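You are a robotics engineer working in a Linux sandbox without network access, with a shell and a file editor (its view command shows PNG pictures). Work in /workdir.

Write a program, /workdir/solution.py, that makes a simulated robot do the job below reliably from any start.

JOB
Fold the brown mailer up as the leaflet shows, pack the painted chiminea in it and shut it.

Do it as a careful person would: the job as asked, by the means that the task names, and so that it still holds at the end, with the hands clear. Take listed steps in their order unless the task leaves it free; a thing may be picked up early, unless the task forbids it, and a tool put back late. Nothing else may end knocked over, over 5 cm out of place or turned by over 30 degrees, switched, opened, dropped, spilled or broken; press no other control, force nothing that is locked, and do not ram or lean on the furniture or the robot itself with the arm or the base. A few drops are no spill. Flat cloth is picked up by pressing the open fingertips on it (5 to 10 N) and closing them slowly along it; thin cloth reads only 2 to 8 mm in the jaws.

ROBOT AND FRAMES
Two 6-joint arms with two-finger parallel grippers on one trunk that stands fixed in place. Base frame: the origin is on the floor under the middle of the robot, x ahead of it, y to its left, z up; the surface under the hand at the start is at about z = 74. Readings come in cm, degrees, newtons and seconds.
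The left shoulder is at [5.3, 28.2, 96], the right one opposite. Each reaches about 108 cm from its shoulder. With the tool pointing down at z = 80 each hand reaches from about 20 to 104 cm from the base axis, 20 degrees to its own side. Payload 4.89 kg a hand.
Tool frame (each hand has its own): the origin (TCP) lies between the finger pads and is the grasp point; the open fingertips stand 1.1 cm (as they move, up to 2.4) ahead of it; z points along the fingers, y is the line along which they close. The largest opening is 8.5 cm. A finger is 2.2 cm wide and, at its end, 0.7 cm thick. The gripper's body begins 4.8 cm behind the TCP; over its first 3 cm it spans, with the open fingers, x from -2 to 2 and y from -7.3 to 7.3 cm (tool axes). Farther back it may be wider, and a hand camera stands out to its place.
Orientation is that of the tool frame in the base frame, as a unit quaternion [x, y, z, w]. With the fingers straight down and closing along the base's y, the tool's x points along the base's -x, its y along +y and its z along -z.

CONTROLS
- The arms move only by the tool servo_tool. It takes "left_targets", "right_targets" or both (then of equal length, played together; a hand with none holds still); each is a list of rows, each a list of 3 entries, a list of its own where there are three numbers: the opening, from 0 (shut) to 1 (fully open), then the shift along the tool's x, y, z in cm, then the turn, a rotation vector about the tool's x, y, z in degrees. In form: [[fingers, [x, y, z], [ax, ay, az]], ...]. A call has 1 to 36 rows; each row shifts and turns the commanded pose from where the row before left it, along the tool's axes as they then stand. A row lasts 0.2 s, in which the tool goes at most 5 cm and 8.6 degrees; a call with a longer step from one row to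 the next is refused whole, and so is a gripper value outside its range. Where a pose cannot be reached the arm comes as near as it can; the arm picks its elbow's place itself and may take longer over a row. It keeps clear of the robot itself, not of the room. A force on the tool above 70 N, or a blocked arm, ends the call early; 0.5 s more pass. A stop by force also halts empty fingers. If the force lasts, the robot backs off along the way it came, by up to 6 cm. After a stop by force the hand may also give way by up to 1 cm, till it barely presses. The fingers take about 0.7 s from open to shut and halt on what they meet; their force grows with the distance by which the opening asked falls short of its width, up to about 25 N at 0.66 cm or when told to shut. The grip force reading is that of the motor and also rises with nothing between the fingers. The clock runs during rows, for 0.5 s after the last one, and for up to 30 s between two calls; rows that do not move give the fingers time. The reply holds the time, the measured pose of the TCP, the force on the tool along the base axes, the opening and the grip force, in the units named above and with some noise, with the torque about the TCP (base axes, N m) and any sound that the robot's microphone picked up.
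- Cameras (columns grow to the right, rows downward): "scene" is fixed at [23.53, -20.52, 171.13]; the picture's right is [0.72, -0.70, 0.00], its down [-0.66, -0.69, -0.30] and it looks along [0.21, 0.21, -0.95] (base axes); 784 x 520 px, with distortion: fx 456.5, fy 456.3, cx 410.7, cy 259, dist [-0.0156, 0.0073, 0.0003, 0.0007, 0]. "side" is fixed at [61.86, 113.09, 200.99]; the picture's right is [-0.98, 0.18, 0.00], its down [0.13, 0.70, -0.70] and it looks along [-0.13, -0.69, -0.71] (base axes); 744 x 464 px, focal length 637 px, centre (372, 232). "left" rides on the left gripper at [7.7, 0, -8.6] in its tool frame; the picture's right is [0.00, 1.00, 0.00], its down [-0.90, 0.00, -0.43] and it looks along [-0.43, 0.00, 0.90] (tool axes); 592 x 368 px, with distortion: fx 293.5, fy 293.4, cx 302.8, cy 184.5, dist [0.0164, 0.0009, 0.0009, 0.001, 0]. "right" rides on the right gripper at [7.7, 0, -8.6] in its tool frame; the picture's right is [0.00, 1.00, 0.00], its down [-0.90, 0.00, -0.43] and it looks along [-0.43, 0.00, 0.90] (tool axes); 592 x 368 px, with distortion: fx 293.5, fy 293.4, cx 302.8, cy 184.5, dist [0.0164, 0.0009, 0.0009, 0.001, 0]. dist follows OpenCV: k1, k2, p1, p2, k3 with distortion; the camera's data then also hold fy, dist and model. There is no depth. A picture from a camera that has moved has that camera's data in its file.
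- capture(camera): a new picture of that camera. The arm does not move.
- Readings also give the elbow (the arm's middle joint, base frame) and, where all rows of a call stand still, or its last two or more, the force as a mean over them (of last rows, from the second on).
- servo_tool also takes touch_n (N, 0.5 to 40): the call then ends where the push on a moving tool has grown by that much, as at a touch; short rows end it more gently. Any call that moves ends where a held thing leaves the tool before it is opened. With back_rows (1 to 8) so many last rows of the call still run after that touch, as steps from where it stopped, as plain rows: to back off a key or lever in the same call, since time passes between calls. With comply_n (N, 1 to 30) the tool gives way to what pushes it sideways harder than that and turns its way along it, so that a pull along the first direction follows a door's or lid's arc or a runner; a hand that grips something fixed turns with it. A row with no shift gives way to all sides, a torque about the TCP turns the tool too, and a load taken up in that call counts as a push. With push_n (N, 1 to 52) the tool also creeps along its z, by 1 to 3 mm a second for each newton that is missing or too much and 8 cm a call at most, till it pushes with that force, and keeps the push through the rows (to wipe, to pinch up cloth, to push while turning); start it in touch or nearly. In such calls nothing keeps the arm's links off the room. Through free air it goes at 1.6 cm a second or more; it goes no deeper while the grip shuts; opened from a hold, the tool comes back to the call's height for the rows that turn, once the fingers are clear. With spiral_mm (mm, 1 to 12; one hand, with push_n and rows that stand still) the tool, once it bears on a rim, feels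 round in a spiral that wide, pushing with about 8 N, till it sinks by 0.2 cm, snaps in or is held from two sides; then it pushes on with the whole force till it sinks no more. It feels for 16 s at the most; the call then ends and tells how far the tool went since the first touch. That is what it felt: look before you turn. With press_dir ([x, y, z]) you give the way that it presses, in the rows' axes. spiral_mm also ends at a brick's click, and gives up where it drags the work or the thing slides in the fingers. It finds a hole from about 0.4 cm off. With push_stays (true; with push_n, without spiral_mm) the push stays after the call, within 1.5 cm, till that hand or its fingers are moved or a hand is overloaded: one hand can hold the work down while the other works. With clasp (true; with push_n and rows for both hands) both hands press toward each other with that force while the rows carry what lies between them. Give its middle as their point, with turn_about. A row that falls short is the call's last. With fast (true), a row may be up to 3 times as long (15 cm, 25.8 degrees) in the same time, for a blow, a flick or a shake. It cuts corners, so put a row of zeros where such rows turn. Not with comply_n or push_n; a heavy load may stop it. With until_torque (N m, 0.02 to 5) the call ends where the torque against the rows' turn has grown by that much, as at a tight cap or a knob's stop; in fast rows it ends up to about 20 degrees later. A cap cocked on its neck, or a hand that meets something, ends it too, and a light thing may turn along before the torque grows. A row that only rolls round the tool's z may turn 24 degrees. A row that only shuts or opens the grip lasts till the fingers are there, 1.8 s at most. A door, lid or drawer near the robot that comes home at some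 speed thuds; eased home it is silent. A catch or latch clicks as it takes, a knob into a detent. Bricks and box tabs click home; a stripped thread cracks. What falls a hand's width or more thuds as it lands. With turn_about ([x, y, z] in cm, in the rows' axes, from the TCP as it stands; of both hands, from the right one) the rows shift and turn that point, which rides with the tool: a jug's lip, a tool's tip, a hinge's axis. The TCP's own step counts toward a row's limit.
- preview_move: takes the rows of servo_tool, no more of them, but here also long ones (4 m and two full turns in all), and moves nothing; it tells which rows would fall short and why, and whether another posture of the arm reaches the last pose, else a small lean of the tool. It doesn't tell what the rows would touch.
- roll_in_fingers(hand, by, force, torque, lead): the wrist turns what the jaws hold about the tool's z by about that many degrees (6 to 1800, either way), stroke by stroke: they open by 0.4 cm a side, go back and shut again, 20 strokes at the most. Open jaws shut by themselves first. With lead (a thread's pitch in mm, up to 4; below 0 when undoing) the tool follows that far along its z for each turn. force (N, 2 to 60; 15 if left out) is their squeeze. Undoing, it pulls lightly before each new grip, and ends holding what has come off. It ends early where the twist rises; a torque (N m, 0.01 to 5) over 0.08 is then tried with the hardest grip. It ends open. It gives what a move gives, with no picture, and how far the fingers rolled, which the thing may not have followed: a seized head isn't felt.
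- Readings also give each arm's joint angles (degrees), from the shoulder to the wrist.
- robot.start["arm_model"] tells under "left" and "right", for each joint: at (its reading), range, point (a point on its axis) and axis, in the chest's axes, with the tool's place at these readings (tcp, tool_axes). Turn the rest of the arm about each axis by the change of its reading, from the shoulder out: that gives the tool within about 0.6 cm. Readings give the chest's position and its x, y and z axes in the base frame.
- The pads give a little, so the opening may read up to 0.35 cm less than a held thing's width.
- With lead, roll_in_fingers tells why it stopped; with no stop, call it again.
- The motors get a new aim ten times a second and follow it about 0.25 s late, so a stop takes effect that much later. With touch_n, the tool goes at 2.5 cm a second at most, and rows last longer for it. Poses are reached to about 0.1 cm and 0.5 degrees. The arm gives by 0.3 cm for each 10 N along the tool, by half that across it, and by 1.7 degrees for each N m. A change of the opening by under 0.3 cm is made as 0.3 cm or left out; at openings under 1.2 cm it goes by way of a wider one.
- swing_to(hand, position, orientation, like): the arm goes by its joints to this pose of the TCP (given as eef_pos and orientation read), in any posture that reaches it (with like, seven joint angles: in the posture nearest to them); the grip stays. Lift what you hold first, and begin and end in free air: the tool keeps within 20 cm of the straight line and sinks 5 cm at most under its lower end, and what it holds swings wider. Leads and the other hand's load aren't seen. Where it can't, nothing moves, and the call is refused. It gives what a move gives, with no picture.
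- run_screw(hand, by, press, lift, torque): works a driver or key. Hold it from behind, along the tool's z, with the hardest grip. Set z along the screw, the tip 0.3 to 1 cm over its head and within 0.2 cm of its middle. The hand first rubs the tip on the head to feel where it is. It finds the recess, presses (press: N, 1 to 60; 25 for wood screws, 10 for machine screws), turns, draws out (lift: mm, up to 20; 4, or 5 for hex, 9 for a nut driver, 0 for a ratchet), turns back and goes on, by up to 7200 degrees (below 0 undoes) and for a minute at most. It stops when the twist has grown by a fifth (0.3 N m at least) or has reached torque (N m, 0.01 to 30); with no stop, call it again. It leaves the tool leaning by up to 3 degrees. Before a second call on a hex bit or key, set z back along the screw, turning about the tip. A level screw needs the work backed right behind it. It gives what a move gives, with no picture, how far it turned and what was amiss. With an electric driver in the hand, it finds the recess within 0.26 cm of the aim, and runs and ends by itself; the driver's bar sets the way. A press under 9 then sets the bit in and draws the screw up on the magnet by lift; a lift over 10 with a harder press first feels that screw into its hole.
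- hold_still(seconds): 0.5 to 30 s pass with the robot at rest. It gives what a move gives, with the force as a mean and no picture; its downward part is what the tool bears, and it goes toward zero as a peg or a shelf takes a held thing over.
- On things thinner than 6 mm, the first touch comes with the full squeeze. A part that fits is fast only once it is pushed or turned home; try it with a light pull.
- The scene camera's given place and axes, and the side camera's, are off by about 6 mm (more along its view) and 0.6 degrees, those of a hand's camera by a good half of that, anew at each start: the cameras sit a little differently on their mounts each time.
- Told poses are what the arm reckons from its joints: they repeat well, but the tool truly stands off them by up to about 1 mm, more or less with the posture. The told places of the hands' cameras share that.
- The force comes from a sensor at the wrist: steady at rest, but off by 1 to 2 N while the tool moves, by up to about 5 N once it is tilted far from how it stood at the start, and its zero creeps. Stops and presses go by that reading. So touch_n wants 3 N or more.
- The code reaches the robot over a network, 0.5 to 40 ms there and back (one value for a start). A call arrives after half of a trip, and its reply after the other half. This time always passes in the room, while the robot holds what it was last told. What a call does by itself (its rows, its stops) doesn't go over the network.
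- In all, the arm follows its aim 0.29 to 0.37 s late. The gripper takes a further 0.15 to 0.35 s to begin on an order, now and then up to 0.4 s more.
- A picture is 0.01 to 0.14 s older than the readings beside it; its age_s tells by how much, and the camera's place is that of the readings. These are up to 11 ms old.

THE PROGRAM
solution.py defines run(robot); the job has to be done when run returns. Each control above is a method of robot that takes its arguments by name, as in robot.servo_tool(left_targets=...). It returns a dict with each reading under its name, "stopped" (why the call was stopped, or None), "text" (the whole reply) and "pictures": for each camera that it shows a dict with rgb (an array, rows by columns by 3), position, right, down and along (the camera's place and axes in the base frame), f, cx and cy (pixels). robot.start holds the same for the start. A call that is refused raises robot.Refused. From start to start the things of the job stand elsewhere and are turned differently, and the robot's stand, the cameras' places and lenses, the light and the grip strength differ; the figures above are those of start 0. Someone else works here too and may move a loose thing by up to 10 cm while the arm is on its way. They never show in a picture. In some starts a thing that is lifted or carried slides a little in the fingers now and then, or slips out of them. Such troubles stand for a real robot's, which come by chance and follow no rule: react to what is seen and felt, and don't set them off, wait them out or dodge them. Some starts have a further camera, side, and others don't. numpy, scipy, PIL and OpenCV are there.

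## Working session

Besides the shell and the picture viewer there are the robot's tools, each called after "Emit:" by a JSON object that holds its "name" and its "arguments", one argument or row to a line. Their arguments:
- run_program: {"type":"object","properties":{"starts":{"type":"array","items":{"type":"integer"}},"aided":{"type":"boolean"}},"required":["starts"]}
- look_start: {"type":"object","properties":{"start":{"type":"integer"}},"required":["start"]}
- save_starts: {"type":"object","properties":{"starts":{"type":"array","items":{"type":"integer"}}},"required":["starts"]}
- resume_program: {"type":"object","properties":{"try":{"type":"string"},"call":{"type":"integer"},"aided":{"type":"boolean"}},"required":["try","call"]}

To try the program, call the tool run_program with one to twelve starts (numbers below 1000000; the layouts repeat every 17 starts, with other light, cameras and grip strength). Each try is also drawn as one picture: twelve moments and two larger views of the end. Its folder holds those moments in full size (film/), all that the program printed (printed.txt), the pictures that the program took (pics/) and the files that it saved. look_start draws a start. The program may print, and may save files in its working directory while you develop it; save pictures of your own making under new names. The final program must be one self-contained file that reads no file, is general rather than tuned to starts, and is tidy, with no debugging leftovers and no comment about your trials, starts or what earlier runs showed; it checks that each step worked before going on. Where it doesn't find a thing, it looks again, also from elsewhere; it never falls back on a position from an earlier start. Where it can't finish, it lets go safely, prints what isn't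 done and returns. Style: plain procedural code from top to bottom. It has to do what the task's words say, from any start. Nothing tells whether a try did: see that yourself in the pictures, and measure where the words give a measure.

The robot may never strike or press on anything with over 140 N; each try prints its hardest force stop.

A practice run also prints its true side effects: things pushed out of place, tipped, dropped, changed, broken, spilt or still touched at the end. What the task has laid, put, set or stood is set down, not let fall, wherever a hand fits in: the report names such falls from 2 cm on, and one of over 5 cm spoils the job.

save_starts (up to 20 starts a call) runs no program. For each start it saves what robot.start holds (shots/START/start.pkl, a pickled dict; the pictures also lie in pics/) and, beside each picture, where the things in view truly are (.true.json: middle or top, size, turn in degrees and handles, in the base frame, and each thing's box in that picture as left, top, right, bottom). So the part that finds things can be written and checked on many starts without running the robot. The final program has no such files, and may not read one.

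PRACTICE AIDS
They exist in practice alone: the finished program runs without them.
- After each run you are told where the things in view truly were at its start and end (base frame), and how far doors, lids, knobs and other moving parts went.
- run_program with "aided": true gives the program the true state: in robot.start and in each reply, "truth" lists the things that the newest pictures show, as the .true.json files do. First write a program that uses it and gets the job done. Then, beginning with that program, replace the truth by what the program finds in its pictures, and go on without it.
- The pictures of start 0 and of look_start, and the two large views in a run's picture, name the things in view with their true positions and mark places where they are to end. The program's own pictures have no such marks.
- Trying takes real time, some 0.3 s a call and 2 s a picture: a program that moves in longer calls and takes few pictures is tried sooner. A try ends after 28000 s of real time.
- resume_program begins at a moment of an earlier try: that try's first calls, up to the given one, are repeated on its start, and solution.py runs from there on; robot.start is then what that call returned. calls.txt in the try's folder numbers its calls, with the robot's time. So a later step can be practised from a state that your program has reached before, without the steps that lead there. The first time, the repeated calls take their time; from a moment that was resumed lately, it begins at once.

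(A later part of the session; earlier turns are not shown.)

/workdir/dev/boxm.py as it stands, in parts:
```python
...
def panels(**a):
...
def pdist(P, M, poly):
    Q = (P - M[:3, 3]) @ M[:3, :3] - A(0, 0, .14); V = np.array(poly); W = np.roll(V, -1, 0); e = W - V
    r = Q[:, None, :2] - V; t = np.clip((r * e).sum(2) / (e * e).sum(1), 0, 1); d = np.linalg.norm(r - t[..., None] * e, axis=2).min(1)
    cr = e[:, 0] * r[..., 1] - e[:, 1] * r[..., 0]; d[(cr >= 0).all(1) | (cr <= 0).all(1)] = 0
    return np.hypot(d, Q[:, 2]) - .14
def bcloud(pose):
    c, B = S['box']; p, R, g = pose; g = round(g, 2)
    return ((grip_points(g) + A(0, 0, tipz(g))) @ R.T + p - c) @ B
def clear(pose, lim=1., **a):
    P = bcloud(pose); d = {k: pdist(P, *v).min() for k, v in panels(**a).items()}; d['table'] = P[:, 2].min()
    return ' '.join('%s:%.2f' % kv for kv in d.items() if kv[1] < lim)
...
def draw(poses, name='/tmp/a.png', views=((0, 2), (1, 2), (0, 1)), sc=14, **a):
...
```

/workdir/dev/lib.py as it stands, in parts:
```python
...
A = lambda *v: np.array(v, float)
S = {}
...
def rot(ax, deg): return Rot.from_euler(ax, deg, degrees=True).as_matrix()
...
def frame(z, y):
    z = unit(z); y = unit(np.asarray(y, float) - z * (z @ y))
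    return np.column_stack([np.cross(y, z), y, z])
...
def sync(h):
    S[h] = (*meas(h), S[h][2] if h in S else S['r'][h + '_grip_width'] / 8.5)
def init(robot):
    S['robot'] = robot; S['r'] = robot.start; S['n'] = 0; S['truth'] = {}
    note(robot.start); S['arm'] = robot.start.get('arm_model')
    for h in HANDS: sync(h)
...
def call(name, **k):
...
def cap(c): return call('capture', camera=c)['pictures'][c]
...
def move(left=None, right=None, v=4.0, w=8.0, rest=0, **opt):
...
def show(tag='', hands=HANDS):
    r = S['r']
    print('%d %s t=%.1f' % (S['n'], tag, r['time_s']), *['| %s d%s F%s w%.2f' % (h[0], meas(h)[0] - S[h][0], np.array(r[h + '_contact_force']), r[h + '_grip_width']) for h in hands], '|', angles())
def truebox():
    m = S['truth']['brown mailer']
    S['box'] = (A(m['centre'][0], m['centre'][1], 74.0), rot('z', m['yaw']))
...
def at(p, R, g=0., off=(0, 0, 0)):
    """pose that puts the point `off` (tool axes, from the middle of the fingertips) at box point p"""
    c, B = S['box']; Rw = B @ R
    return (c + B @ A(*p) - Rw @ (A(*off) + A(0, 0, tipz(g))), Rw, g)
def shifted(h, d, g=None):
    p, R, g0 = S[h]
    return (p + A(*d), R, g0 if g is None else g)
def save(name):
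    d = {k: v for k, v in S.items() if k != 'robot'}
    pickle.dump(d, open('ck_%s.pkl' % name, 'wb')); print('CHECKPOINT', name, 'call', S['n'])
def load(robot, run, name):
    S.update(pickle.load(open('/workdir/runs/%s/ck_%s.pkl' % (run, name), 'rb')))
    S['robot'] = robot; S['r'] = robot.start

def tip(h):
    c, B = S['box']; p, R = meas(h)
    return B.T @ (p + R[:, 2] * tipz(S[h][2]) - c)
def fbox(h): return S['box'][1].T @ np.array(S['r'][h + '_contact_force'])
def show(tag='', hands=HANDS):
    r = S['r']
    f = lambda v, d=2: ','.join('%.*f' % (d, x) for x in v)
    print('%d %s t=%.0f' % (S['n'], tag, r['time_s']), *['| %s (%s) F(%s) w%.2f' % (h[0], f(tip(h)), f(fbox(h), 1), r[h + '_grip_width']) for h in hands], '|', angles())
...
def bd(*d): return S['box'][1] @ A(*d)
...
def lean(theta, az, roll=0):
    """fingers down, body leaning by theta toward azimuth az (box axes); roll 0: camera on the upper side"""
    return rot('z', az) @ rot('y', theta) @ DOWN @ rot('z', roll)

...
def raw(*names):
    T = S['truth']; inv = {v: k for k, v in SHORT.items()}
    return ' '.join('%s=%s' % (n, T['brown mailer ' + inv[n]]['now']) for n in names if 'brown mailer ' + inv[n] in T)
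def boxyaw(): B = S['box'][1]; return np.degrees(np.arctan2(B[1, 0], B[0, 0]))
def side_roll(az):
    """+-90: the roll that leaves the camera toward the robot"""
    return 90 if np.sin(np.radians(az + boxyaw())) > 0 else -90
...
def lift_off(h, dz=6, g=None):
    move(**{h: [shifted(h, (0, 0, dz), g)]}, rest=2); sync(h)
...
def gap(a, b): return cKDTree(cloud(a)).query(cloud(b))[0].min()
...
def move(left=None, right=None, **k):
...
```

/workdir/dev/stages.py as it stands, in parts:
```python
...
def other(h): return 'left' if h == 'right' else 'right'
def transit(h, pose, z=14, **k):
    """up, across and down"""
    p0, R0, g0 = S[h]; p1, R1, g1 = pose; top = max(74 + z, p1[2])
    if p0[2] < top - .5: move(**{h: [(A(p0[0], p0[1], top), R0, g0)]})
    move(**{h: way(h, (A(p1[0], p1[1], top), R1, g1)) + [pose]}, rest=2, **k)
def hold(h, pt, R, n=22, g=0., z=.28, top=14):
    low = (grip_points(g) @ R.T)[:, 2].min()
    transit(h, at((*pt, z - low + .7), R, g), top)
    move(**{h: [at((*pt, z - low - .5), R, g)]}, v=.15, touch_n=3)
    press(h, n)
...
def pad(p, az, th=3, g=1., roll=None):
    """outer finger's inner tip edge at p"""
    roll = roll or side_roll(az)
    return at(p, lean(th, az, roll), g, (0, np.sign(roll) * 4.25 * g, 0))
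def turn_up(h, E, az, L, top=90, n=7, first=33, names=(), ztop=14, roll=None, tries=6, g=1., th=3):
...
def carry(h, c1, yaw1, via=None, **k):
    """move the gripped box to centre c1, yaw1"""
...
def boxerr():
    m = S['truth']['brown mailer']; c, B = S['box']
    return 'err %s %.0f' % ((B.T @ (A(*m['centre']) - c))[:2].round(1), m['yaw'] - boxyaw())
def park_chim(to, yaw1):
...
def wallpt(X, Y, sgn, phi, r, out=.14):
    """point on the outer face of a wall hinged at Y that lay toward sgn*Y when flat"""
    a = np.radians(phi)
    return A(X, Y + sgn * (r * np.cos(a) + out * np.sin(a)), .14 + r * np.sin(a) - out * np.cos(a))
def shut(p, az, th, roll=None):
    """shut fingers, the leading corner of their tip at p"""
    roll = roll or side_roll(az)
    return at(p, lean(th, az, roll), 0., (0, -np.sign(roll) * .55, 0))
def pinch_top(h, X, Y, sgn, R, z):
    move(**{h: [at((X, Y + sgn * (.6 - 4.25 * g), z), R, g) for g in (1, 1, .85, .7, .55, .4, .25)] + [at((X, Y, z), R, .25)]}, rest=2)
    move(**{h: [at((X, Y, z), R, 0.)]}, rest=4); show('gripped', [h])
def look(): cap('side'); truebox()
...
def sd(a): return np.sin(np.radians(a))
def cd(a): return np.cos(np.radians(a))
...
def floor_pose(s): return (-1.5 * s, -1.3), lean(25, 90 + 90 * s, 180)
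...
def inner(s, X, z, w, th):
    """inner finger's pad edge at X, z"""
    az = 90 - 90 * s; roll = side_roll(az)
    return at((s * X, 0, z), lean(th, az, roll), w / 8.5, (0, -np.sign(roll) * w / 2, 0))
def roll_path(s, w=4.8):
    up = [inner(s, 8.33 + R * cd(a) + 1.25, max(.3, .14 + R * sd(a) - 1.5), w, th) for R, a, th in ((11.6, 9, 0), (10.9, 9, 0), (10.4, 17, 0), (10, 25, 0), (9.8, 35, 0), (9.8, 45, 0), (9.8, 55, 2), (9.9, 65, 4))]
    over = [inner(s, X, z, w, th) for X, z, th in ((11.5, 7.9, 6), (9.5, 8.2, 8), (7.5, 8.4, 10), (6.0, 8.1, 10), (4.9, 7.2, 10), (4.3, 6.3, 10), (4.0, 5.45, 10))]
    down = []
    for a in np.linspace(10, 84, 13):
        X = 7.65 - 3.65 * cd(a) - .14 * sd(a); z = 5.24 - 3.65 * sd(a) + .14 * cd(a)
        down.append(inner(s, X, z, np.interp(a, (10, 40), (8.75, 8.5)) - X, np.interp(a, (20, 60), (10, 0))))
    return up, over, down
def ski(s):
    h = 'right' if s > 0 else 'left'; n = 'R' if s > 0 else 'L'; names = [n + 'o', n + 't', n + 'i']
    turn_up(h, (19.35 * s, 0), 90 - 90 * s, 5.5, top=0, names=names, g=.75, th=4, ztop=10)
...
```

Emit:
{"name": "resume_program", "arguments": {
  "try": "036_start16",
  "call": 83,
  "aided": true
}}

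```text
start 16: the program ran to its end; ended at 254 s after 39 calls; force stops 0; side effects: none; picture: runs/044_start16/film.png
truly, at the start (base frame, cm): brown mailer middle [30.9, 16.0, 74.1], turned -79.0 degrees; painted chiminea middle [38.6, -10.2, 75.3], turned -70.0 degrees; brown mailer inside top [31.3, 16.1, 74.3], turned -79.0 degrees; mailer leaflet middle [70.3, 26.6, 87.3], turned -94.0 degrees; brown mailer right lid wing middle [47.6, 10.0, 74.1], turned to 0.0 degrees (shut 90.0, open 0.0); brown mailer right back ear middle [40.2, 7.4, 74.1], turned to 0.0 degrees (shut 90.0, open 0.0); brown mailer right inner wall middle [33.9, -0.3, 74.1], turned to 0.0 degrees (shut 90.0, open 0.0); brown mailer right wall top middle [33.4, 2.5, 74.1], turned to -0.0 degrees (shut 90.0, open 0.0); brown mailer left lid wing middle [44.3, 27.7, 74.1], turned to 0.0 degrees (shut 90.0, open 0.0); brown mailer right outer wall middle [32.9, 5.3, 74.1], turned to -0.0 degrees (shut 90.0, open 0.0); brown mailer tuck flap middle [52.9, 20.2, 74.1], turned to -0.0 degrees (shut 90.0, open 0.0); brown mailer lid middle [45.9, 18.8, 74.1], turned to -0.0 degrees (shut 90.0, open 0.0); brown mailer left back ear middle [36.4, 27.5, 74.1], turned to 0.0 degrees (shut 90.0, open 0.0); brown mailer back wall middle [38.5, 17.5, 74.1], turned to -0.0 degrees (shut 90.0, open 0.0); brown mailer right front ear middle [25.3, 4.6, 74.1], turned to -0.0 degrees (shut 90.0, open 0.0); brown mailer left inner wall middle [27.8, 32.3, 74.1], turned to -0.0 degrees (shut 90.0, open 0.0)
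truly, at the end (base frame, cm): brown mailer middle [47.1, 23.3, 74.2], turned -60.0 degrees; brown mailer inside top [47.4, 23.5, 74.3], turned -60.0 degrees; brown mailer left lid wing middle [45.4, 32.7, 84.0], turned to -0.3 degrees (shut 90.0, open 0.0); brown mailer front wall middle [42.9, 20.8, 76.6], turned to 97.3 degrees (shut 90.0, open 0.0); brown mailer tuck flap middle [47.5, 23.5, 90.5], turned to 11.0 degrees (shut 90.0, open 0.0); brown mailer left front ear middle [36.8, 28.3, 76.7], turned to -44.2 degrees (shut 90.0, open 0.0); brown mailer lid middle [49.9, 24.9, 83.9], turned to 18.7 degrees (shut 90.0, open 0.0); brown mailer left back ear middle [48.0, 34.9, 76.6], turned to -44.9 degrees (shut 90.0, open 0.0); brown mailer right front ear middle [46.4, 11.8, 76.7], turned to -44.2 degrees (shut 90.0, open 0.0); brown mailer left outer wall middle [41.6, 32.7, 74.2], turned to -0.0 degrees (shut 90.0, open 0.0); brown mailer left wall top middle [40.2, 35.2, 74.2], turned to 1.0 degrees (shut 90.0, open 0.0); brown mailer left inner wall middle [38.8, 37.6, 74.2], turned to -0.0 degrees (shut 90.0, open 0.0); brown mailer back wall middle [51.5, 25.8, 76.7], turned to 91.5 degrees (shut 90.0, open 0.0); brown mailer right lid wing middle [54.4, 17.1, 84.0], turned to 1.1 degrees (shut 90.0, open 0.0); brown mailer right outer wall middle [52.6, 13.8, 74.2], turned to 0.4 degrees (shut 90.0, open 0.0); brown mailer right back ear middle [57.7, 18.3, 76.6], turned to -44.8 degrees (shut 90.0, open 0.0)
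truly, parts that move: brown mailer right lid wing turns from 90 (shut) to 0 (open) degrees: 0 at the start, 0 to 1.1 on the way, 1.1 at the end; brown mailer right back ear turns from 90 (shut) to 0 (open) degrees: 0 at the start, -78.8 to 0.7 on the way, -44.8 at the end; brown mailer right inner wall turns from 90 (shut) to 0 (open) degrees: 0 at the start, 0 to 0.5 on the way, 0.4 at the end; brown mailer right wall top turns from 90 (shut) to 0 (open) degrees: -0 at the start, -0.5 to -0 on the way, -0.4 at the end; brown mailer left lid wing turns from 90 (shut) to 0 (open) degrees: 0 at the start, -0.3 to 1.3 on the way, -0.3 at the end; brown mailer right outer wall turns from 90 (shut) to 0 (open) degrees: -0 at the start, -0 to 0.4 on the way, 0.4 at the end; brown mailer tuck flap turns from 90 (shut) to 0 (open) degrees: -0 at the start, -11.8 to 89.4 on the way, 11 at the end; brown mailer lid turns from 90 (shut) to 0 (open) degrees: -0 at the start, -0 to 30.6 on the way, 18.7 at the end
86 138 t=168 | l (4.98,2.51,3.42) F(-0.3,3.0,1.2) w0.00 | F=51 B=132 lid=22 tuck=7 box [32.8, 12.3, 74.1] -89.0 t0
94  z3.11 6N B=137.7 z2.92 10N B=140.9 z2.70 12N B=144.0 z2.49 18N B=146.8 z2.28 24N B=149.6 z2.11 27N B=152.2 z1.76 29N B=157.3 z1.43 31N B=162.4 err [-0.3 -0.3] 1
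95 flat t=191 | l (5.03,1.25,1.40) F(-0.9,-2.6,30.0) w0.00 | F=40 B=163 lid=5 tuck=7 LBe=-79 RBe=-79 box [32.8, 12.3, 74.1] -89.0 t0
96 free t=194 | l (4.90,13.62,20.17) F(0.1,-0.3,-0.8) w0.00 | F=40 B=102 lid=16 tuck=7 LBe=-45 RBe=-45 box [32.8, 12.3, 74.2] -89.0 t0
98 a t=196 | F=40 B=102 lid=16 tuck=7 LBe=-45 RBe=-45 box [32.9, 12.2, 74.2] -89.0 t0
CHECKPOINT a call 98
102 gripped t=204 | r (2.56,-5.19,0.72) F(-0.1,-0.1,-0.6) w0.00 | F=26 B=136 lid=25 tuck=9 LBe=-45 RBe=-45 box [38.7, 19.0, 76.5] -83.0 t26
err [-9.6  1.6] 24
111 front over t=228 | r (-3.13,-2.39,3.28) F(-1.0,-1.4,3.7) w0.00 | F=131 B=94 lid=19 tuck=11 LBe=-45 RBe=-45? Lt=1 Lw=1 Rw=1 box [46.7, 23.2, 74.1] -56.0 t0
118  z2.90 7N F=137.9 z2.77 9N F=140.9 z2.57 13N F=144.0 z2.38 17N F=147.0 z2.23 20N F=149.7 z2.05 25N F=152.5 z1.66 25N F=158.2 err [0.1 0.9] 4
120 free t=252 | r (-3.05,-7.03,8.95) F(0.1,0.5,-1.0) w0.00 | F=97 B=92 lid=19 tuck=11 LFe=-44 RFe=-44 LBe=-45 RBe=-45? Lt=1 Lw=1 Rw=1 box [46.5, 23.0, 74.2] -56.0 t0
122 b t=254 | F=97 B=92 lid=19 tuck=11 LFe=-44 RFe=-44 LBe=-45 RBe=-45? Lt=1 Rw=1 box [47.1, 23.3, 74.2] -60.0 t0
CHECKPOINT b call 122
```

```bash
cd /workdir
cat >> dev/stages.py <<'E'
def flatten(h, X, sgn, th, secs=10, r=4.5):
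    az = 90 * sgn; out = ''; n = 'B' if sgn > 0 else 'F'
    for phi in range(150, 200, 6):
        q = move(**{h: [shut(wallpt(X, 5.13 * sgn, sgn, phi, r), az, th)]}, rest=2); f = np.linalg.norm(fbox(h))
        z = tip(h)[2] + .55 * sd(th)
        out += ' z%.2f %.0fN %s' % (z, f, raw(n))
        if q['stopped'] or f > 42 or (z < 1.9 and f > 12): break
    print(S['n'], out, boxerr()); call('hold_still', seconds=secs)
def front_wall():
    truebox()
    h = 'right' if boxyaw() > -115 else 'left'; o = other(h); s = 1 if h == 'right' else -1; X = 3 * s
    hold(o, (-1.5 * s, .7), lean(50, 90, side_roll(90)), 26)
    turn_up(h, (X, -10.24), -90, 5.11, top=75, names=['F'])
    path = [shut((X, -10.4, 1.2), -90, 5), shut((X, -9.4, 1.6), -90, 5), shut((X, -7.6, 2.9), -90, 10)] + [shut(wallpt(X, -5.13, -1, phi, 4.5), -90, 18) for phi in (90, 100, 110, 120, 130, 140)]
    move(**{h: [pad((X, -10.2, 4), -90), pad((X, -10.2, 7), -90), shut((X, -10.4, 7), -90, 5)]}, rest=3)
    move(**{h: path}); flatten(h, X, -1, 18)
    move(**{h: path[:2:-1] + [shut((X, -6.5, 4.2), -90, 12), shut((X, -6.5, 7), -90, 3)]}); show('free', [h])
    R = lean(0, -90, side_roll(-90))
    move(**{h: [at((X, -5.4, 7), R, .4)] * 3 + [at((X, -5.4, 1.6), R, .4), at((X, -5.13, 1.6), R, 0.)]}, rest=4); show('gripped', [h])
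    lift_off(o, 14)
    return h
def let_go(h):
    move(**{h: [shifted(h, (0, 0, 0), .4)]}, rest=3); lift_off(h, 9)
def grip_wall(h, X=2.6, top=14):
    R = lean(0, -90, side_roll(-90))
    transit(h, at((X, -5.13, 7), R, .4), top)
    move(**{h: [at((X, -5.13, 1.6), R, .4), at((X, -5.13, 1.6), R, 0.)]}, rest=4)
def lid_up():
    look(); X = -2
    hold('right', (2.5, 12.3), lean(50, -90, side_roll(-90)), 26)
    turn_up('left', (X, 24.6), 90, 4.41, names=['B', 'lid', 'tuck'])
    R = lean(0, 90, side_roll(90))
    pinch_top('left', X, 20.19, 1, R, 1.9)
    lift_off('right', 8)
    save('tuck')
def lid_over(X=-2):
    hold('right', (0, -1.0), lean(20, -90, 180), 26); show('floor', ['right'])
    R = lean(0, 90, side_roll(90))
    G = lambda phi, g=0.: at(wallpt(X, 5.13, 1, phi, np.interp(phi, (0, 20), (15.06, 14.85)), 0) + A(0, 0, 1.8), R, g)
    move(left=[G(phi) for phi in np.arange(5, 91, 5)]); show('up', ['left']); call('hold_still', seconds=5)
    move(left=[G(phi) for phi in np.arange(80, 54, -10)] + [G(55, .6)] * 5 + [at((X, 15, 19), R, .6), at((X, 20, 19), R, 0.)], rest=2); show('free', ['left'])
    X = 0; path = [shut(wallpt(X, 5.13, 1, phi, r), 90, th) for phi, r, th in
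        ((40, 14, 25), (50, 14, 25), (60, 13, 28), (70, 11, 32), (80, 8, 38), (90, 5, 42), (100, 4.5, 42), (110, 4.5, 42), (120, 4.5, 42), (130, 4.5, 42), (140, 4.5, 42))]
    move(left=[shut((X, 21.5, 16), 90, 20), shut((X, 20.5, 9.5), 90, 20)] + path[:6]); show('90', ['left'])
    move(left=path[6:]); show('140', ['left'])
    flatten('left', X, 1, 42); show('flat', ['left']); cap('side')
    move(left=path[-1:4:-1] + [shut((X, 9, 5), 90, 42), shut((X, 14, 7), 90, 35), shut((X, 19, 12), 90, 15), shut((X, 19, 22), 90, 3)], v=2.5); show('free', ['left'])
    lift_off('right', 14)
E
cat > solution.py <<'E'
import sys; sys.path.insert(0,'/workdir/dev')
from stages import *
def run(robot):
    init(robot)
    park_chim((50,-22),0)
    h=front_wall()
    move(left=[shifted('left',(0,12,3))])
    carry(h,(32.5,12),-90); show('carried',[h]); print(boxerr())
    let_go(h)
    lid_up()
    lid_over()
    cap('side'); show('a',[]); save('a')
E
cat > /tmp/t.py <<'E'
import sys; sys.path.insert(0,'/workdir/dev')
from stages import *
import boxm
S['box']=(A(32,12,74),rot('z',-90))
H=at((0,-1,.65),lean(20,-90,180),0.)
print(boxm.clear(H,2,F=97,B=160,lid=-70))
P=shut(wallpt(0,5.13,1,160,4.5),90,42)
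print(boxm.clear(P,2,F=97,B=160,lid=-70), gap(H,P))
boxm.draw([H,P],F=97,B=160,lid=-70,views=((1,2),))
E
python /tmp/t.py
```

```text
floor:-0.01 F:-0.13 B:0.43 lid:0.43 tuck:0.05 table:0.27
floor:0.87 B:-0.14 lid:0.58 table:1.15 1.2511105586744924
```

View /tmp/a.png

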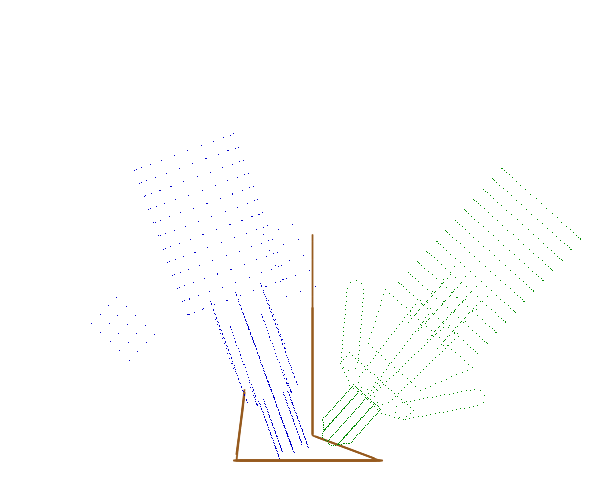

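```bash
cd /workdir; cat >> dev/stages.py <<'E'
def tilt(bx, by, ydir):
    """fingers down, the body bx, by (degrees) to the right and back; closing along ydir"""
    return frame(-A(np.tan(np.radians(bx)), np.tan(np.radians(by)), 1), ydir)
E
cat > /tmp/t.py <<'E'
import sys; sys.path.insert(0,'/workdir/dev')
from stages import *
import boxm
S['box']=(A(32,12,74),rot('z',-90))
print(tilt(0,0,(-1,0,0))[:,0])
for X,Y,bx,by in ((0,-1,0,-20),(5,-2,35,-10),(4,-1.5,30,-15),(5,-1.5,40,-20),(3,-1.5,30,-15),(6,-1.5,40,-15)):
    H=at((X,Y,.8),tilt(bx,by,(-1,0,0)),0.)
    P=boxm.bcloud(H)
    for lid in range(0,-90,-2):
        pn=boxm.panels(F=97,B=160,lid=lid,tuck=15,RFe=-45,RBe=-79)
        d={k:boxm.pdist(P,*pn[k]).min() for k in ('lid','tuck','Rw')}
        if min(d.values())>.1 and lid<-20 and all((P@pn['lid'][0][:3,2]-pn['lid'][0][:3,3]@pn['lid'][0][:3,2])[np.abs(P[:,0])<7.2][P[np.abs(P[:,0])<7.2][:,2]<15]>0): break
    print(X,Y,bx,by,'lid',lid,boxm.clear(H,1.5,F=97,B=160,lid=lid,tuck=15,RFe=-45,RBe=-79))
E
python /tmp/t.py
```

```text
[ 0. -1.  0.]
0 -1 0 -20 lid -74 floor:0.14 F:-0.13 B:0.38 lid:0.38 tuck:0.18 table:0.42
5 -2 35 -10 lid -60 floor:0.09 F:-0.14 B:1.24 lid:0.34 tuck:0.82 RFe:-0.05 Rw:0.34 table:0.37
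4 -1.5 30 -15 lid -58 floor:0.03 F:-0.12 B:0.81 lid:0.16 tuck:0.20 RFe:0.04 Rw:0.14 table:0.31
5 -1.5 40 -20 lid -54 floor:-0.11 F:-0.13 B:0.85 lid:0.30 tuck:1.16 RFe:-0.14 Rw:0.23 Ro:1.40 table:0.17
3 -1.5 30 -15 lid -78 floor:0.03 F:-0.12 B:0.81 lid:0.43 tuck:0.35 RFe:0.21 Rw:0.22 table:0.31
6 -1.5 40 -15 lid -58 floor:-0.03 F:-0.01 B:0.81 lid:0.74 tuck:1.06 RFe:-0.08 RBe:1.13 Rw:0.13 Ro:0.66 table:0.25
```

```bash
cd /workdir; cat >> dev/stages.py <<'E'
def lid_over(X=-2):
    hold('right', (12.7, -2.0), tilt(0, -20, (-1, 0, 0)), 26); show('stop', ['right'])
    R = lean(0, 90, side_roll(90))
    G = lambda phi, g=0.: at(wallpt(X, 5.13, 1, phi, np.interp(phi, (0, 20), (15.06, 14.85)), 0) + A(0, 0, 1.8), R, g)
    move(left=[G(phi) for phi in np.arange(5, 126, 5)]); show('up', ['left']); call('hold_still', seconds=8)
    move(left=[G(phi) for phi in np.arange(115, 74, -10)] + [G(75, .5)] * 4 + [at((X, 9, 21), R, .5), at((X, 18, 21), R, 0.)], rest=2); show('free', ['left'])
    X = 3; path = [shut(wallpt(X, 5.13, 1, phi, 4.5), 90, th) for phi, th in ((60, 40), (75, 40), (90, 38), (100, 33), (110, 27), (120, 22), (130, 18), (140, 18))]
    move(left=[shut((X, 18, 16), 90, 20), shut((X, 13, 7), 90, 35)] + path[:3]); show('90', ['left'])
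    move(left=path[3:]); show('140', ['left'])
    flatten('left', X, 1, 18); show('flat', ['left']); cap('side')
    move(left=path[-1:1:-1] + [shut((X, 12, 6), 90, 35), shut((X, 19, 12), 90, 15), shut((X, 19, 22), 90, 3)], v=2.5); show('free', ['left'])
    move(right=[shifted('right', bd(3, -3, 14))]); sync('right')
E
```

```text
(no output)
```

Emit:
{"name": "run_program", "arguments": {
  "starts": [16],
  "aided": true
}}

```text
start 16: the program ran to its end; ended at 191 s after 85 calls; force stops 0; side effects: none; picture: runs/045_start16/film.png
truly, at the start (base frame, cm): brown mailer middle [30.9, 16.0, 74.1], turned -79.0 degrees; painted chiminea middle [38.6, -10.2, 75.3], turned -70.0 degrees; brown mailer inside top [31.3, 16.1, 74.3], turned -79.0 degrees; mailer leaflet middle [70.3, 26.6, 87.3], turned -94.0 degrees; brown mailer right lid wing middle [47.6, 10.0, 74.1], turned to 0.0 degrees (shut 90.0, open 0.0); brown mailer right back ear middle [40.2, 7.4, 74.1], turned to 0.0 degrees (shut 90.0, open 0.0); brown mailer right inner wall middle [33.9, -0.3, 74.1], turned to 0.0 degrees (shut 90.0, open 0.0); brown mailer right wall top middle [33.4, 2.5, 74.1], turned to -0.0 degrees (shut 90.0, open 0.0); brown mailer left lid wing middle [44.3, 27.7, 74.1], turned to 0.0 degrees (shut 90.0, open 0.0); brown mailer right outer wall middle [32.9, 5.3, 74.1], turned to -0.0 degrees (shut 90.0, open 0.0); brown mailer tuck flap middle [52.9, 20.2, 74.1], turned to -0.0 degrees (shut 90.0, open 0.0); brown mailer lid middle [45.9, 18.8, 74.1], turned to -0.0 degrees (shut 90.0, open 0.0); brown mailer left back ear middle [36.4, 27.5, 74.1], turned to 0.0 degrees (shut 90.0, open 0.0); brown mailer back wall middle [38.5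, 17.5, 74.1], turned to -0.0 degrees (shut 90.0, open 0.0); brown mailer right front ear middle [25.3, 4.6, 74.1], turned to -0.0 degrees (shut 90.0, open 0.0); brown mailer left inner wall middle [27.8, 32.3, 74.1], turned to -0.0 degrees (shut 90.0, open 0.0)
truly, at the end (base frame, cm): brown mailer middle [32.4, 12.1, 74.2], turned -89.0 degrees; painted chiminea middle [50.0, -23.2, 75.3], turned 0.0 degrees; brown mailer inside top [32.8, 12.1, 74.3], turned -89.0 degrees; brown mailer right front ear middle [25.8, 2.4, 76.6], turned to -43.6 degrees (shut 90.0, open 0.0); brown mailer right lid wing middle [38.5, 3.1, 84.1], turned to -1.3 degrees (shut 90.0, open 0.0); brown mailer tuck flap middle [40.0, 12.2, 91.0], turned to 5.3 degrees (shut 90.0, open 0.0); brown mailer right inner wall middle [32.5, -4.5, 74.2], turned to -0.0 degrees (shut 90.0, open 0.0); brown mailer right wall top middle [32.5, -1.7, 74.2], turned to 1.3 degrees (shut 90.0, open 0.0); brown mailer right outer wall middle [32.5, 1.2, 74.2], turned to -0.0 degrees (shut 90.0, open 0.0); brown mailer right back ear middle [38.9, 2.6, 76.7], turned to -44.6 degrees (shut 90.0, open 0.0); brown mailer lid middle [38.3, 12.2, 84.0], turned to -21.4 degrees (shut 90.0, open 0.0); brown mailer front wall middle [27.2, 12.1, 76.7], turned to 89.7 degrees (shut 90.0, open 0.0); brown mailer back wall middle [37.2, 12.1, 76.7], turned to 95.9 degrees (shut 90.0, open 0.0); brown mailer left lid wing middle [38.2, 21.2, 84.1], turned to 0.3 degrees (shut 90.0, open 0.0); brown mailer left front ear middle [25.6, 21.6, 76.6], turned to -43.6 degrees (shut 90.0, open 0.0); brown mailer left back ear middle [38.7, 21.7, 76.7], turned to -44.6 degrees (shut 90.0, open 0.0)
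truly, parts that move: brown mailer right lid wing turns from 90 (shut) to 0 (open) degrees: 0 at the start, -9.7 to 0.5 on the way, -1.3 at the end; brown mailer right back ear turns from 90 (shut) to 0 (open) degrees: 0 at the start, -78.6 to 0.6 on the way, -44.6 at the end; brown mailer right inner wall turns from 90 (shut) to 0 (open) degrees: 0 at the start, 0 to 0 on the way, -0 at the end; brown mailer right wall top turns from 90 (shut) to 0 (open) degrees: -0 at the start, -0 to 1.7 on the way, 1.3 at the end; brown mailer left lid wing turns from 90 (shut) to 0 (open) degrees: 0 at the start, 0 to 0.3 on the way, 0.3 at the end; brown mailer right outer wall turns from 90 (shut) to 0 (open) degrees: -0 at the start, -0.2 to 0.3 on the way, -0 at the end; brown mailer tuck flap turns from 90 (shut) to 0 (open) degrees: -0 at the start, -36.4 to 89.3 on the way, 5.3 at the end; brown mailer lid turns from 90 (shut) to 0 (open) degrees: -0 at the start, -45.7 to 7.9 on the way, -21.4 at the end
chim grip 3.4
   19 z0 -0.01 u -0.24 N7.8 -> z2.83 N10.8 Z1.5 F=33.7 free F=10.9
   27 z0 -0.01 u -0.51 N8.4 -> z3.30 N4.1 Z-2.3 F=51.8
   28 up [0.05 3.59 3.61] [ 0.1 -5.4  1.6] F=71.1 err [0.  0.1] 0
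34  z2.90 11N F=142.9 z2.58 14N F=147.9 z2.11 11N F=155.7 z1.80 15N F=160.1 err [0.  0.1] 0
36 free t=79 | r (3.05,-6.99,7.02) F(-0.4,0.6,-0.7) w0.00 | F=96 LFe=-44 RFe=-44 box [31.0, 16.0, 74.1] -79.0 t0
37 gripped t=82 | r (3.02,-5.01,1.61) F(-1.1,1.7,1.1) w0.26 | F=90 LFe=-44 RFe=-44 box [31.0, 16.0, 74.1] -79.0 t0
40 carried t=88 | r (3.04,-5.12,1.63) F(0.0,0.5,-0.1) w0.26 | F=90 LFe=-44 RFe=-44 box [32.5, 12.0, 74.2] -90.0 t0
err [0. 0.] -0
   55 z0 -0.03 u -0.14 N6.8 -> z2.48 N8.9 Z0.9 B=0.1 lid=0.2 tuck=32.8 free B=0.1 lid=0.1 tuck=10.6
   61 z0 -0.03 u -0.30 N6.7 -> z2.91 N5.3 Z-0.4 B=0.1 lid=1.6 tuck=49.3
   62 up [-0.08 -4.22  3.11] [-0.5  4.6  0.8] B=0.1 lid=0.1 tuck=87.2 err [ 0.1 -0.1] 1
64 gripped t=133 | l (-2.01,20.14,2.01) F(0.6,0.4,2.1) w0.33 | F=90 tuck=89 LFe=-44? RFe=-44 box [32.4, 11.9, 74.2] -89.0 t0
CHECKPOINT tuck call 65
69 stop t=144 | r (12.73,-1.98,0.60) F(5.1,-1.4,27.4) w0.00 | F=90 tuck=89 LFe=-44? RFe=-44 Rt=1 box [32.5, 12.1, 74.2] -90.0 t0
70 up t=150 | l (-2.03,-3.40,14.49) F(0.7,-0.3,3.7) w0.33 | F=90 B=118 lid=8 tuck=-36 LFe=-44 RFe=-44 Rt=2 box [32.4, 12.1, 74.2] -89.0 t0
72 free t=162 | l (-2.11,18.12,21.15) F(-0.2,-0.4,0.1) w0.00 | F=90 B=67 lid=1 tuck=6 LFe=-44 RFe=-44 Rt=2 box [32.4, 12.1, 74.2] -90.0 t0
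73 90 t=165 | l (2.99,5.71,4.58) F(1.3,0.6,0.0) w0.00 | F=90 B=89 lid=2 tuck=5 LFe=-44? RFe=-44 Rt=2 box [32.4, 12.1, 74.2] -90.0 t0
74 140 t=167 | l (3.03,2.44,3.39) F(-0.4,4.2,3.5) w0.00 | F=90 B=133 lid=-3 tuck=5 LFe=-44? RFe=-44 Rt=2 Rw=-4 box [32.4, 12.1, 74.2] -89.0 t0
80  z3.22 12N B=138.3 z3.02 17N B=141.3 z2.82 23N B=144.6 z2.59 31N B=147.9 z2.38 38N B=150.9 z2.05 43N B=155.6 err [-0.1 -0.1] 1
81 flat t=185 | l (3.02,1.24,1.43) F(-1.5,-1.7,30.8) w0.00 | F=90 B=162 lid=-46 tuck=5 LFe=-44? RFe=-44 LBe=-79 RBe=-79 Rt=2 Rw=-5 box [32.4, 12.1, 74.1] -89.0 t0
83 free t=189 | l (2.87,19.73,22.11) F(0.2,-0.1,-1.1) w0.00 | F=90 B=96 lid=-21 tuck=5 LFe=-44 RFe=-44 LBe=-79? RBe=-45 Rt=2 Rw=-1 box [32.4, 12.1, 74.2] -89.0 t0
85 a t=191 | F=90 B=96 lid=-21 tuck=5 LFe=-44 RFe=-44 LBe=-45 RBe=-45 Rt=1 Rw=-1 box [32.4, 12.1, 74.2] -89.0 t0
CHECKPOINT a call 85
```

```bash
cd /workdir; cat >> dev/stages.py <<'E'
def ear_path(s, t, top=172, r=3.6, z=1.0):
    """s: right/left, t: back/front"""
    az = 90 - 90 * s; R = lean(45, az, side_roll(az)); out = []
    for e in [-60] + list(np.linspace(-45, top, 16)):
        k = .14 + 1.1 * abs(cd(e)) + .45 * max(sd(e), 0) + (.6 if e < -50 else 0)
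        out.append(at((s * (7.97 + r * cd(e) + k * sd(e)), t * (5.13 - r * sd(e) + k * cd(e)), z), R, 0.))
    return out
E
cat > /tmp/t.py <<'E'
import sys; sys.path.insert(0,'/workdir/dev')
from stages import *
import boxm
S['box']=(A(44,12,74),rot('z',-90))
for t in (-1,1):
  for e,p in zip([-45]+list(np.linspace(-45,172,16)),ear_path(1,t)):
    a=dict(F=92,B=92,lid=-21,tuck=5,RFe=-45 if t<0 else 88,RBe=-45); a['RFe' if t<0 else 'RBe']=e
    print(t,round(e),boxm.clear(p,.8,**a))
E
python /tmp/t.py
```

```text
-1 -45 RFe:-0.14 table:0.70
-1 -45 RFe:-0.14 table:0.70
-1 -31 RFe:-0.14 table:0.70
-1 -16 RFe:-0.14 table:0.70
-1 -2 RFe:0.00 Ro:0.42 Rt:0.73 table:0.70
-1 13 RFe:0.07 Ro:0.42 Rt:0.51 table:0.70
-1 27 RFe:0.10 Ro:0.42 Rt:0.51 table:0.70
-1 42 RFe:0.13 Ro:0.42 Rt:0.58 table:0.70
-1 56 RFe:0.15 Ro:0.42 table:0.70
-1 71 RFe:0.15 Ro:0.42 table:0.70
-1 85 RFe:0.15 Ro:0.42 table:0.70
-1 100 floor:0.42 RFe:0.14 Ro:0.42 table:0.70
-1 114 floor:0.42 RFe:0.12 Ro:0.50 table:0.70
-1 129 floor:0.42 RFe:0.09 Ro:0.51 table:0.70
-1 143 floor:0.42 RFe:0.05 table:0.70
-1 158 floor:0.42 F:0.39 RFe:0.02 table:0.70
-1 172 floor:0.42 F:0.13 RFe:-0.05 table:0.70
1 -45 RBe:-0.14 Rw:0.12 table:0.70
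1 -45 RBe:-0.14 Rw:0.22 table:0.70
1 -31 RBe:-0.14 Rw:0.66 table:0.70
1 -16 RBe:-0.14 table:0.70
1 -2 RBe:0.00 Ro:0.42 Rt:0.73 table:0.70
1 13 RBe:0.07 Ro:0.42 Rt:0.51 table:0.70
1 27 RBe:0.10 Ro:0.42 Rt:0.51 table:0.70
1 42 RBe:0.13 Ro:0.42 Rt:0.58 table:0.70
1 56 RBe:0.15 Ro:0.42 table:0.70
1 71 RBe:0.15 Ro:0.42 table:0.70
1 85 RFe:0.73 RBe:0.15 Ro:0.42 table:0.70
1 100 floor:0.42 RFe:0.40 RBe:0.14 Ro:0.42 table:0.70
1 114 floor:0.42 RFe:0.36 RBe:0.12 Ro:0.50 table:0.70
1 129 floor:0.42 RFe:0.48 RBe:0.09 Ro:0.51 table:0.70
1 143 floor:0.42 RBe:0.05 Rw:0.71 table:0.70
1 158 floor:0.42 B:0.39 lid:0.53 RBe:0.02 Rw:0.30 table:0.70
1 172 floor:0.42 B:0.13 lid:0.04 RBe:-0.05 Rw:-0.13 table:0.70
```

```bash
cd /workdir; cat >> dev/stages.py <<'E'
def ear_path(s, t, top=168, r=3.6, z=1.0):
    """s: right/left, t: back/front"""
    az = 90 - 90 * s; roll = side_roll(az); R = lean(48, az, roll)
    out = [at((s * 15, t * 11.5, z + 1.5), R, 0.), at((s * 10.9, t * 11.5, z), R, 0.), at((s * 10.9, t * 7.5, z), R, 0.)]
    for e in np.linspace(0, top, 13):
        k = 1.1 * abs(cd(e)) + .45 * sd(e) + .05
        R = lean(48, az - (s * np.interp(e, (110, 168), (0, 12)) if t > 0 else 0), roll)
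        out.append(at((s * (7.97 + r * cd(e) + k * sd(e)), t * (5.13 - r * sd(e) + k * cd(e)), z), R, 0.))
    return out
def ears(s, top=168, secs=2):
    h = 'right' if s > 0 else 'left'; n = 'R' if s > 0 else 'L'
    for t in (-1, 1):
        path = ear_path(s, t, top); p0 = path[0]; out = lambda p, *d: (p[0] + bd(*d), p[1], 0.)
        if t < 0: transit(h, p0, 12)
        else: move(**{h: [out(p0, 0, -10, 5), p0]})
        move(**{h: path}, rest=2); show('ear', [h]); call('hold_still', seconds=secs)
        move(**{h: [out(path[-1], 0, -t * 1.2, 2), out(path[-1], 2 * s, -t * 2, 7.5)]}, rest=2); show('free', [h])
E
python /tmp/t.py | head -0
cat > solution.py <<'E'
import sys; sys.path.insert(0,'/workdir/dev')
from stages import *
def run(robot):
    load(robot,'045_start16','a')
    move(left=[shifted('left',(-4,18,0))])
    look(); grip_wall('right'); show('gripped',['right']); carry('right',(43,12),-90); let_go('right'); print(boxerr())
    move(right=[shifted('right',(0,-15,5))]); look()
    hold('left',*floor_pose(1),n=20); show('held',['left'])
    ears(1); cap('right'); save('c')
    ski(1); show('ski',['right']); save('d')
    s=1;h='right'
    up,over,down=roll_path(s)
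    move(right=[inner(s,21.5,3,4.8,0),up[0]]+up[1:]+over[:4],v=2.5,rest=2); show('over',[h])
    for k in (over[4:]+down[:3],down[3:6],down[6:9],down[9:11],down[11:]):
        r=move(right=k,v=2,rest=2); show('',[h]); cap('right')
        if r['stopped']: break
    move(right=[inner(s,7.5,1.6,0.9,0)],rest=4); show('pinch',[h]); cap('right'); save('e')
    move(right=[inner(s,5,1.6,6,0)],rest=4); show('open',[h]); cap('right')
E
```

```text
Exception ignored on flushing sys.stdout:
BrokenPipeError: [Errno 32] Broken pipe
```

Emit:
{"name": "resume_program", "arguments": {
  "try": "045_start16",
  "call": 85,
  "aided": true
}}

```text
start 16: the program ran to its end; ended at 285 s after 54 calls; force stops 0; side effects: order box is still touched; picture: runs/046_start16/film.png
truly, at the start (base frame, cm): brown mailer middle [30.9, 16.0, 74.1], turned -79.0 degrees; painted chiminea middle [38.6, -10.2, 75.3], turned -70.0 degrees; brown mailer inside top [31.3, 16.1, 74.3], turned -79.0 degrees; mailer leaflet middle [70.3, 26.6, 87.3], turned -94.0 degrees; brown mailer right lid wing middle [47.6, 10.0, 74.1], turned to 0.0 degrees (shut 90.0, open 0.0); brown mailer right back ear middle [40.2, 7.4, 74.1], turned to 0.0 degrees (shut 90.0, open 0.0); brown mailer right inner wall middle [33.9, -0.3, 74.1], turned to 0.0 degrees (shut 90.0, open 0.0); brown mailer right wall top middle [33.4, 2.5, 74.1], turned to -0.0 degrees (shut 90.0, open 0.0); brown mailer left lid wing middle [44.3, 27.7, 74.1], turned to 0.0 degrees (shut 90.0, open 0.0); brown mailer right outer wall middle [32.9, 5.3, 74.1], turned to -0.0 degrees (shut 90.0, open 0.0); brown mailer tuck flap middle [52.9, 20.2, 74.1], turned to -0.0 degrees (shut 90.0, open 0.0);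 brown mailer lid middle [45.9, 18.8, 74.1], turned to -0.0 degrees (shut 90.0, open 0.0); brown mailer left back ear middle [36.4, 27.5, 74.1], turned to 0.0 degrees (shut 90.0, open 0.0); brown mailer back wall middle [38.5, 17.5, 74.1], turned to -0.0 degrees (shut 90.0, open 0.0); brown mailer right front ear middle [25.3, 4.6, 74.1], turned to -0.0 degrees (shut 90.0, open 0.0); brown mailer left inner wall middle [27.8, 32.3, 74.1], turned to -0.0 degrees (shut 90.0, open 0.0)
truly, at the end (base frame, cm): brown mailer middle [43.2, 12.0, 74.1], turned -90.0 degrees; painted chiminea middle [50.0, -23.2, 75.3], turned 0.0 degrees; brown mailer inside top [43.6, 12.0, 74.3], turned -90.0 degrees; brown mailer right front ear middle [40.1, 4.2, 76.7], turned to 94.6 degrees (shut 90.0, open 0.0); brown mailer right back ear middle [46.2, 4.2, 76.7], turned to 94.6 degrees (shut 90.0, open 0.0); brown mailer right outer wall middle [43.1, 1.1, 74.2], turned to 0.5 degrees (shut 90.0, open 0.0); brown mailer front wall middle [37.9, 12.1, 76.7], turned to 87.6 degrees (shut 90.0, open 0.0); brown mailer right wall top middle [43.1, -1.8, 74.2], turned to -1.3 degrees (shut 90.0, open 0.0); brown mailer back wall middle [48.5, 12.0, 76.7], turned to 86.6 degrees (shut 90.0, open 0.0); brown mailer left outer wall middle [43.2, 22.9, 74.2], turned to 0.1 degrees (shut 90.0, open 0.0); brown mailer right inner wall middle [43.1, -4.5, 74.8], turned to 15.7 degrees (shut 90.0, open 0.0); brown mailer left front ear middle [36.4, 21.7, 76.5], turned to -43.5 degrees (shut 90.0, open 0.0); brown mailer right lid wing middle [50.7, 3.0, 83.8], turned to -1.2 degrees (shut 90.0, open 0.0); brown mailer left back ear middle [50.1, 21.6, 76.5], turned to -44.5 degrees (shut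 90.0, open 0.0); brown mailer lid middle [50.7, 12.0, 83.8], turned to -21.4 degrees (shut 90.0, open 0.0); brown mailer left wall top middle [43.2, 25.8, 74.2], turned to -0.0 degrees (shut 90.0, open 0.0)
truly, parts that move: brown mailer right lid wing turns from 90 (shut) to 0 (open) degrees: 0 at the start, -9.7 to 0.5 on the way, -1.2 at the end; brown mailer right back ear turns from 90 (shut) to 0 (open) degrees: 0 at the start, -78.6 to 167.4 on the way, 94.6 at the end; brown mailer right inner wall turns from 90 (shut) to 0 (open) degrees: 0 at the start, 0 to 36.2 on the way, 15.7 at the end; brown mailer right wall top turns from 90 (shut) to 0 (open) degrees: -0 at the start, -1.3 to 14.3 on the way, -1.3 at the end; brown mailer left lid wing turns from 90 (shut) to 0 (open) degrees: 0 at the start, 0 to 0.3 on the way, 0.3 at the end; brown mailer right outer wall turns from 90 (shut) to 0 (open) degrees: -0 at the start, -0.2 to 1.4 on the way, 0.5 at the end; brown mailer tuck flap turns from 90 (shut) to 0 (open) degrees: -0 at the start, -36.4 to 89.3 on the way, 5.3 at the end; brown mailer lid turns from 90 (shut) to 0 (open) degrees: -0 at the start, -45.7 to 7.9 on the way, -21.4 at the end
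0.7) w0.00 | F=90 B=94 lid=-22 tuck=5? LFe=-44 RFe=-44 LBe=-45 RBe=-45 Rt=1? Rw=-1 box [43.1, 12.0, 74.1] -90.0 t0
99 ear t=224 | r (4.61,-3.24,0.95) F(1.4,1.9,1.2) w0.00 | F=90 B=94 lid=-22 tuck=5? LFe=-44 RFe=170 LBe=-45 RBe=-44 Rt=1 Rw=-1? box [43.1, 12.0, 74.1] -90.0 t0
101 free t=228 | r (6.65,-1.22,8.44) F(0.9,1.2,0.7) w0.00 | F=88 B=94 lid=-22 tuck=5? LFe=-44 RFe=96 LBe=-45 RBe=-44 Rt=1 Rw=-1 box [43.1, 12.0, 74.1] -90.0 t0
103 ear t=235 | r (4.65,3.14,0.97) F(0.5,-0.1,1.0) w0.00 | F=88 B=89 lid=-21 tuck=5? LFe=-44 RFe=96 LBe=-44 RBe=167 Rt=1 Rw=-1 box [43.1, 12.0, 74.1] -90.0 t0
105 free t=239 | r (6.61,1.14,8.39) F(0.9,1.5,0.3) w0.00 | F=88 B=87 lid=-21 tuck=5? LFe=-44 RFe=96 LBe=-44 RBe=95 Rt=1 Rw=-1 box [43.1, 12.0, 74.1] -90.0 t0
CHECKPOINT c call 106
   116 z0 0.04 u -0.39 N8.9 -> z3.23 N10.2 Z5.2 Ro=-0.1 Rt=14.3 Ri=24.4 free Ro=0.0 Rt=-0.3 Ri=6.9
   123 z0 0.04 u -0.42 N6.2 -> z3.75 N4.3 Z1.7 Ro=1.4 Rt=14.3 Ri=36.2
   free Ro=0.0 Rt=0.3 Ri=13.7
124 ski t=268 | r (16.85,0.03,4.11) F(-0.5,0.6,-0.3) w6.44 | F=88 B=87 lid=-21 tuck=5? LFe=-44 RFe=96 LBe=-44 RBe=95 Ri=14 Rw=-1 box [43.2, 12.0, 74.1] -90.0 t0
CHECKPOINT d call 124
125 over t=273 | r (8.28,-0.05,7.64) F(-0.4,0.9,-0.1) w4.85 | F=88 B=87 lid=-21 tuck=5? LFe=-44 RFe=96 LBe=-44 RBe=95 Rt=-1 Ri=16 Rw=-1 box [43.2, 12.0, 74.1] -90.0 t0
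126  t=275 | r (6.30,-0.03,3.53) F(-0.2,0.7,0.1) w4.46 | F=88 B=87 lid=-21 tuck=5? LFe=-44 RFe=96 LBe=-44 RBe=95 Rt=-1 Ri=16 Rw=-1 box [43.2, 12.0, 74.1] -90.0 t0
128  t=277 | r (6.59,-0.05,2.77) F(-0.1,0.9,0.2) w3.73 | F=88 B=87 lid=-21 tuck=5? LFe=-44 RFe=96 LBe=-44 RBe=95 Rt=-1 Ri=16 Rw=-1 box [43.2, 12.0, 74.1] -90.0 t0
130  t=279 | r (7.00,-0.04,2.15) F(-0.2,0.7,-0.1) w2.81 | F=88 B=87 lid=-21 tuck=5? LFe=-44 RFe=96 LBe=-44 RBe=95 Rt=-1 Ri=16 Rw=-1 box [43.2, 12.0, 74.1] -90.0 t0
132  t=280 | r (7.36,-0.05,1.74) F(-0.8,0.5,-0.1) w2.11 | F=88 B=87 lid=-21 tuck=5? LFe=-44 RFe=96 LBe=-44 RBe=95 Rt=-1 Ri=16 Rw=-1 box [43.2, 12.0, 74.1] -90.0 t0
134  t=282 | r (7.74,-0.03,1.58) F(-0.4,0.5,-0.2) w1.39 | F=88 B=87 lid=-21 tuck=5? LFe=-44 RFe=96 LBe=-44 RBe=95 Rt=-1 Ri=16 Rw=-1 box [43.2, 12.0, 74.1] -90.0 t0
136 pinch t=283 | r (7.82,-0.04,1.58) F(-0.6,0.6,-0.5) w0.82 | F=88 B=87 lid=-21 tuck=5? LFe=-44 RFe=95 LBe=-44 RBe=95 Rt=-1 Ri=16 Rw=-1 box [43.2, 12.0, 74.1] -90.0 t0
CHECKPOINT e call 137
138 open t=285 | r (7.93,0.02,1.57) F(-0.1,0.8,-0.6) w6.04 | F=88 B=87 lid=-21 tuck=5? LFe=-44 RFe=95 LBe=-44 RBe=95 Rt=-1 Ri=16 Rw=-1 box [43.2, 12.0, 74.1] -90.0 t0
```

```bash
cd /workdir; cat >> dev/stages.py <<'E'
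def ski(s):
    h = 'right' if s > 0 else 'left'; n = 'R' if s > 0 else 'L'; names = [n + 'o', n + 't', n + 'i']; az = 90 - 90 * s
    turn_up(h, (19.35 * s, 0), az, 5.5, top=80, names=names, g=.75, th=4, ztop=10)
    move(**{h: [pad((s * 20, 0, 4), az, 4, .75), pad((s * 26, 0, 7), az, 4, .75)]}, rest=2)
E
cat > solution.py <<'E'
import sys; sys.path.insert(0,'/workdir/dev')
from stages import *
def run(robot):
    load(robot,'046_start16','c')
    ski(1); show('ski',['right']); save('d')
    s=1;h='right'
    up,over,down=roll_path(s)
    move(right=[inner(s,21.5,5,4.8,0),inner(s,20.8,1.0,4.8,0)]+up[2:]+over[:4],v=2.5,rest=2); show('over',[h])
    for k in (over[4:]+down[:3],down[3:6],down[6:9],down[9:11],down[11:]):
        r=move(right=k,v=2,rest=2); show('',[h]); cap('right')
        if r['stopped']: break
    move(right=[inner(s,7.5,1.6,0.9,0)],rest=4); show('pinch',[h]); cap('right'); save('e')
    move(right=[inner(s,5,1.6,6,0)],rest=4); show('open',[h]); cap('right')
E
```

```text
(no output)
```

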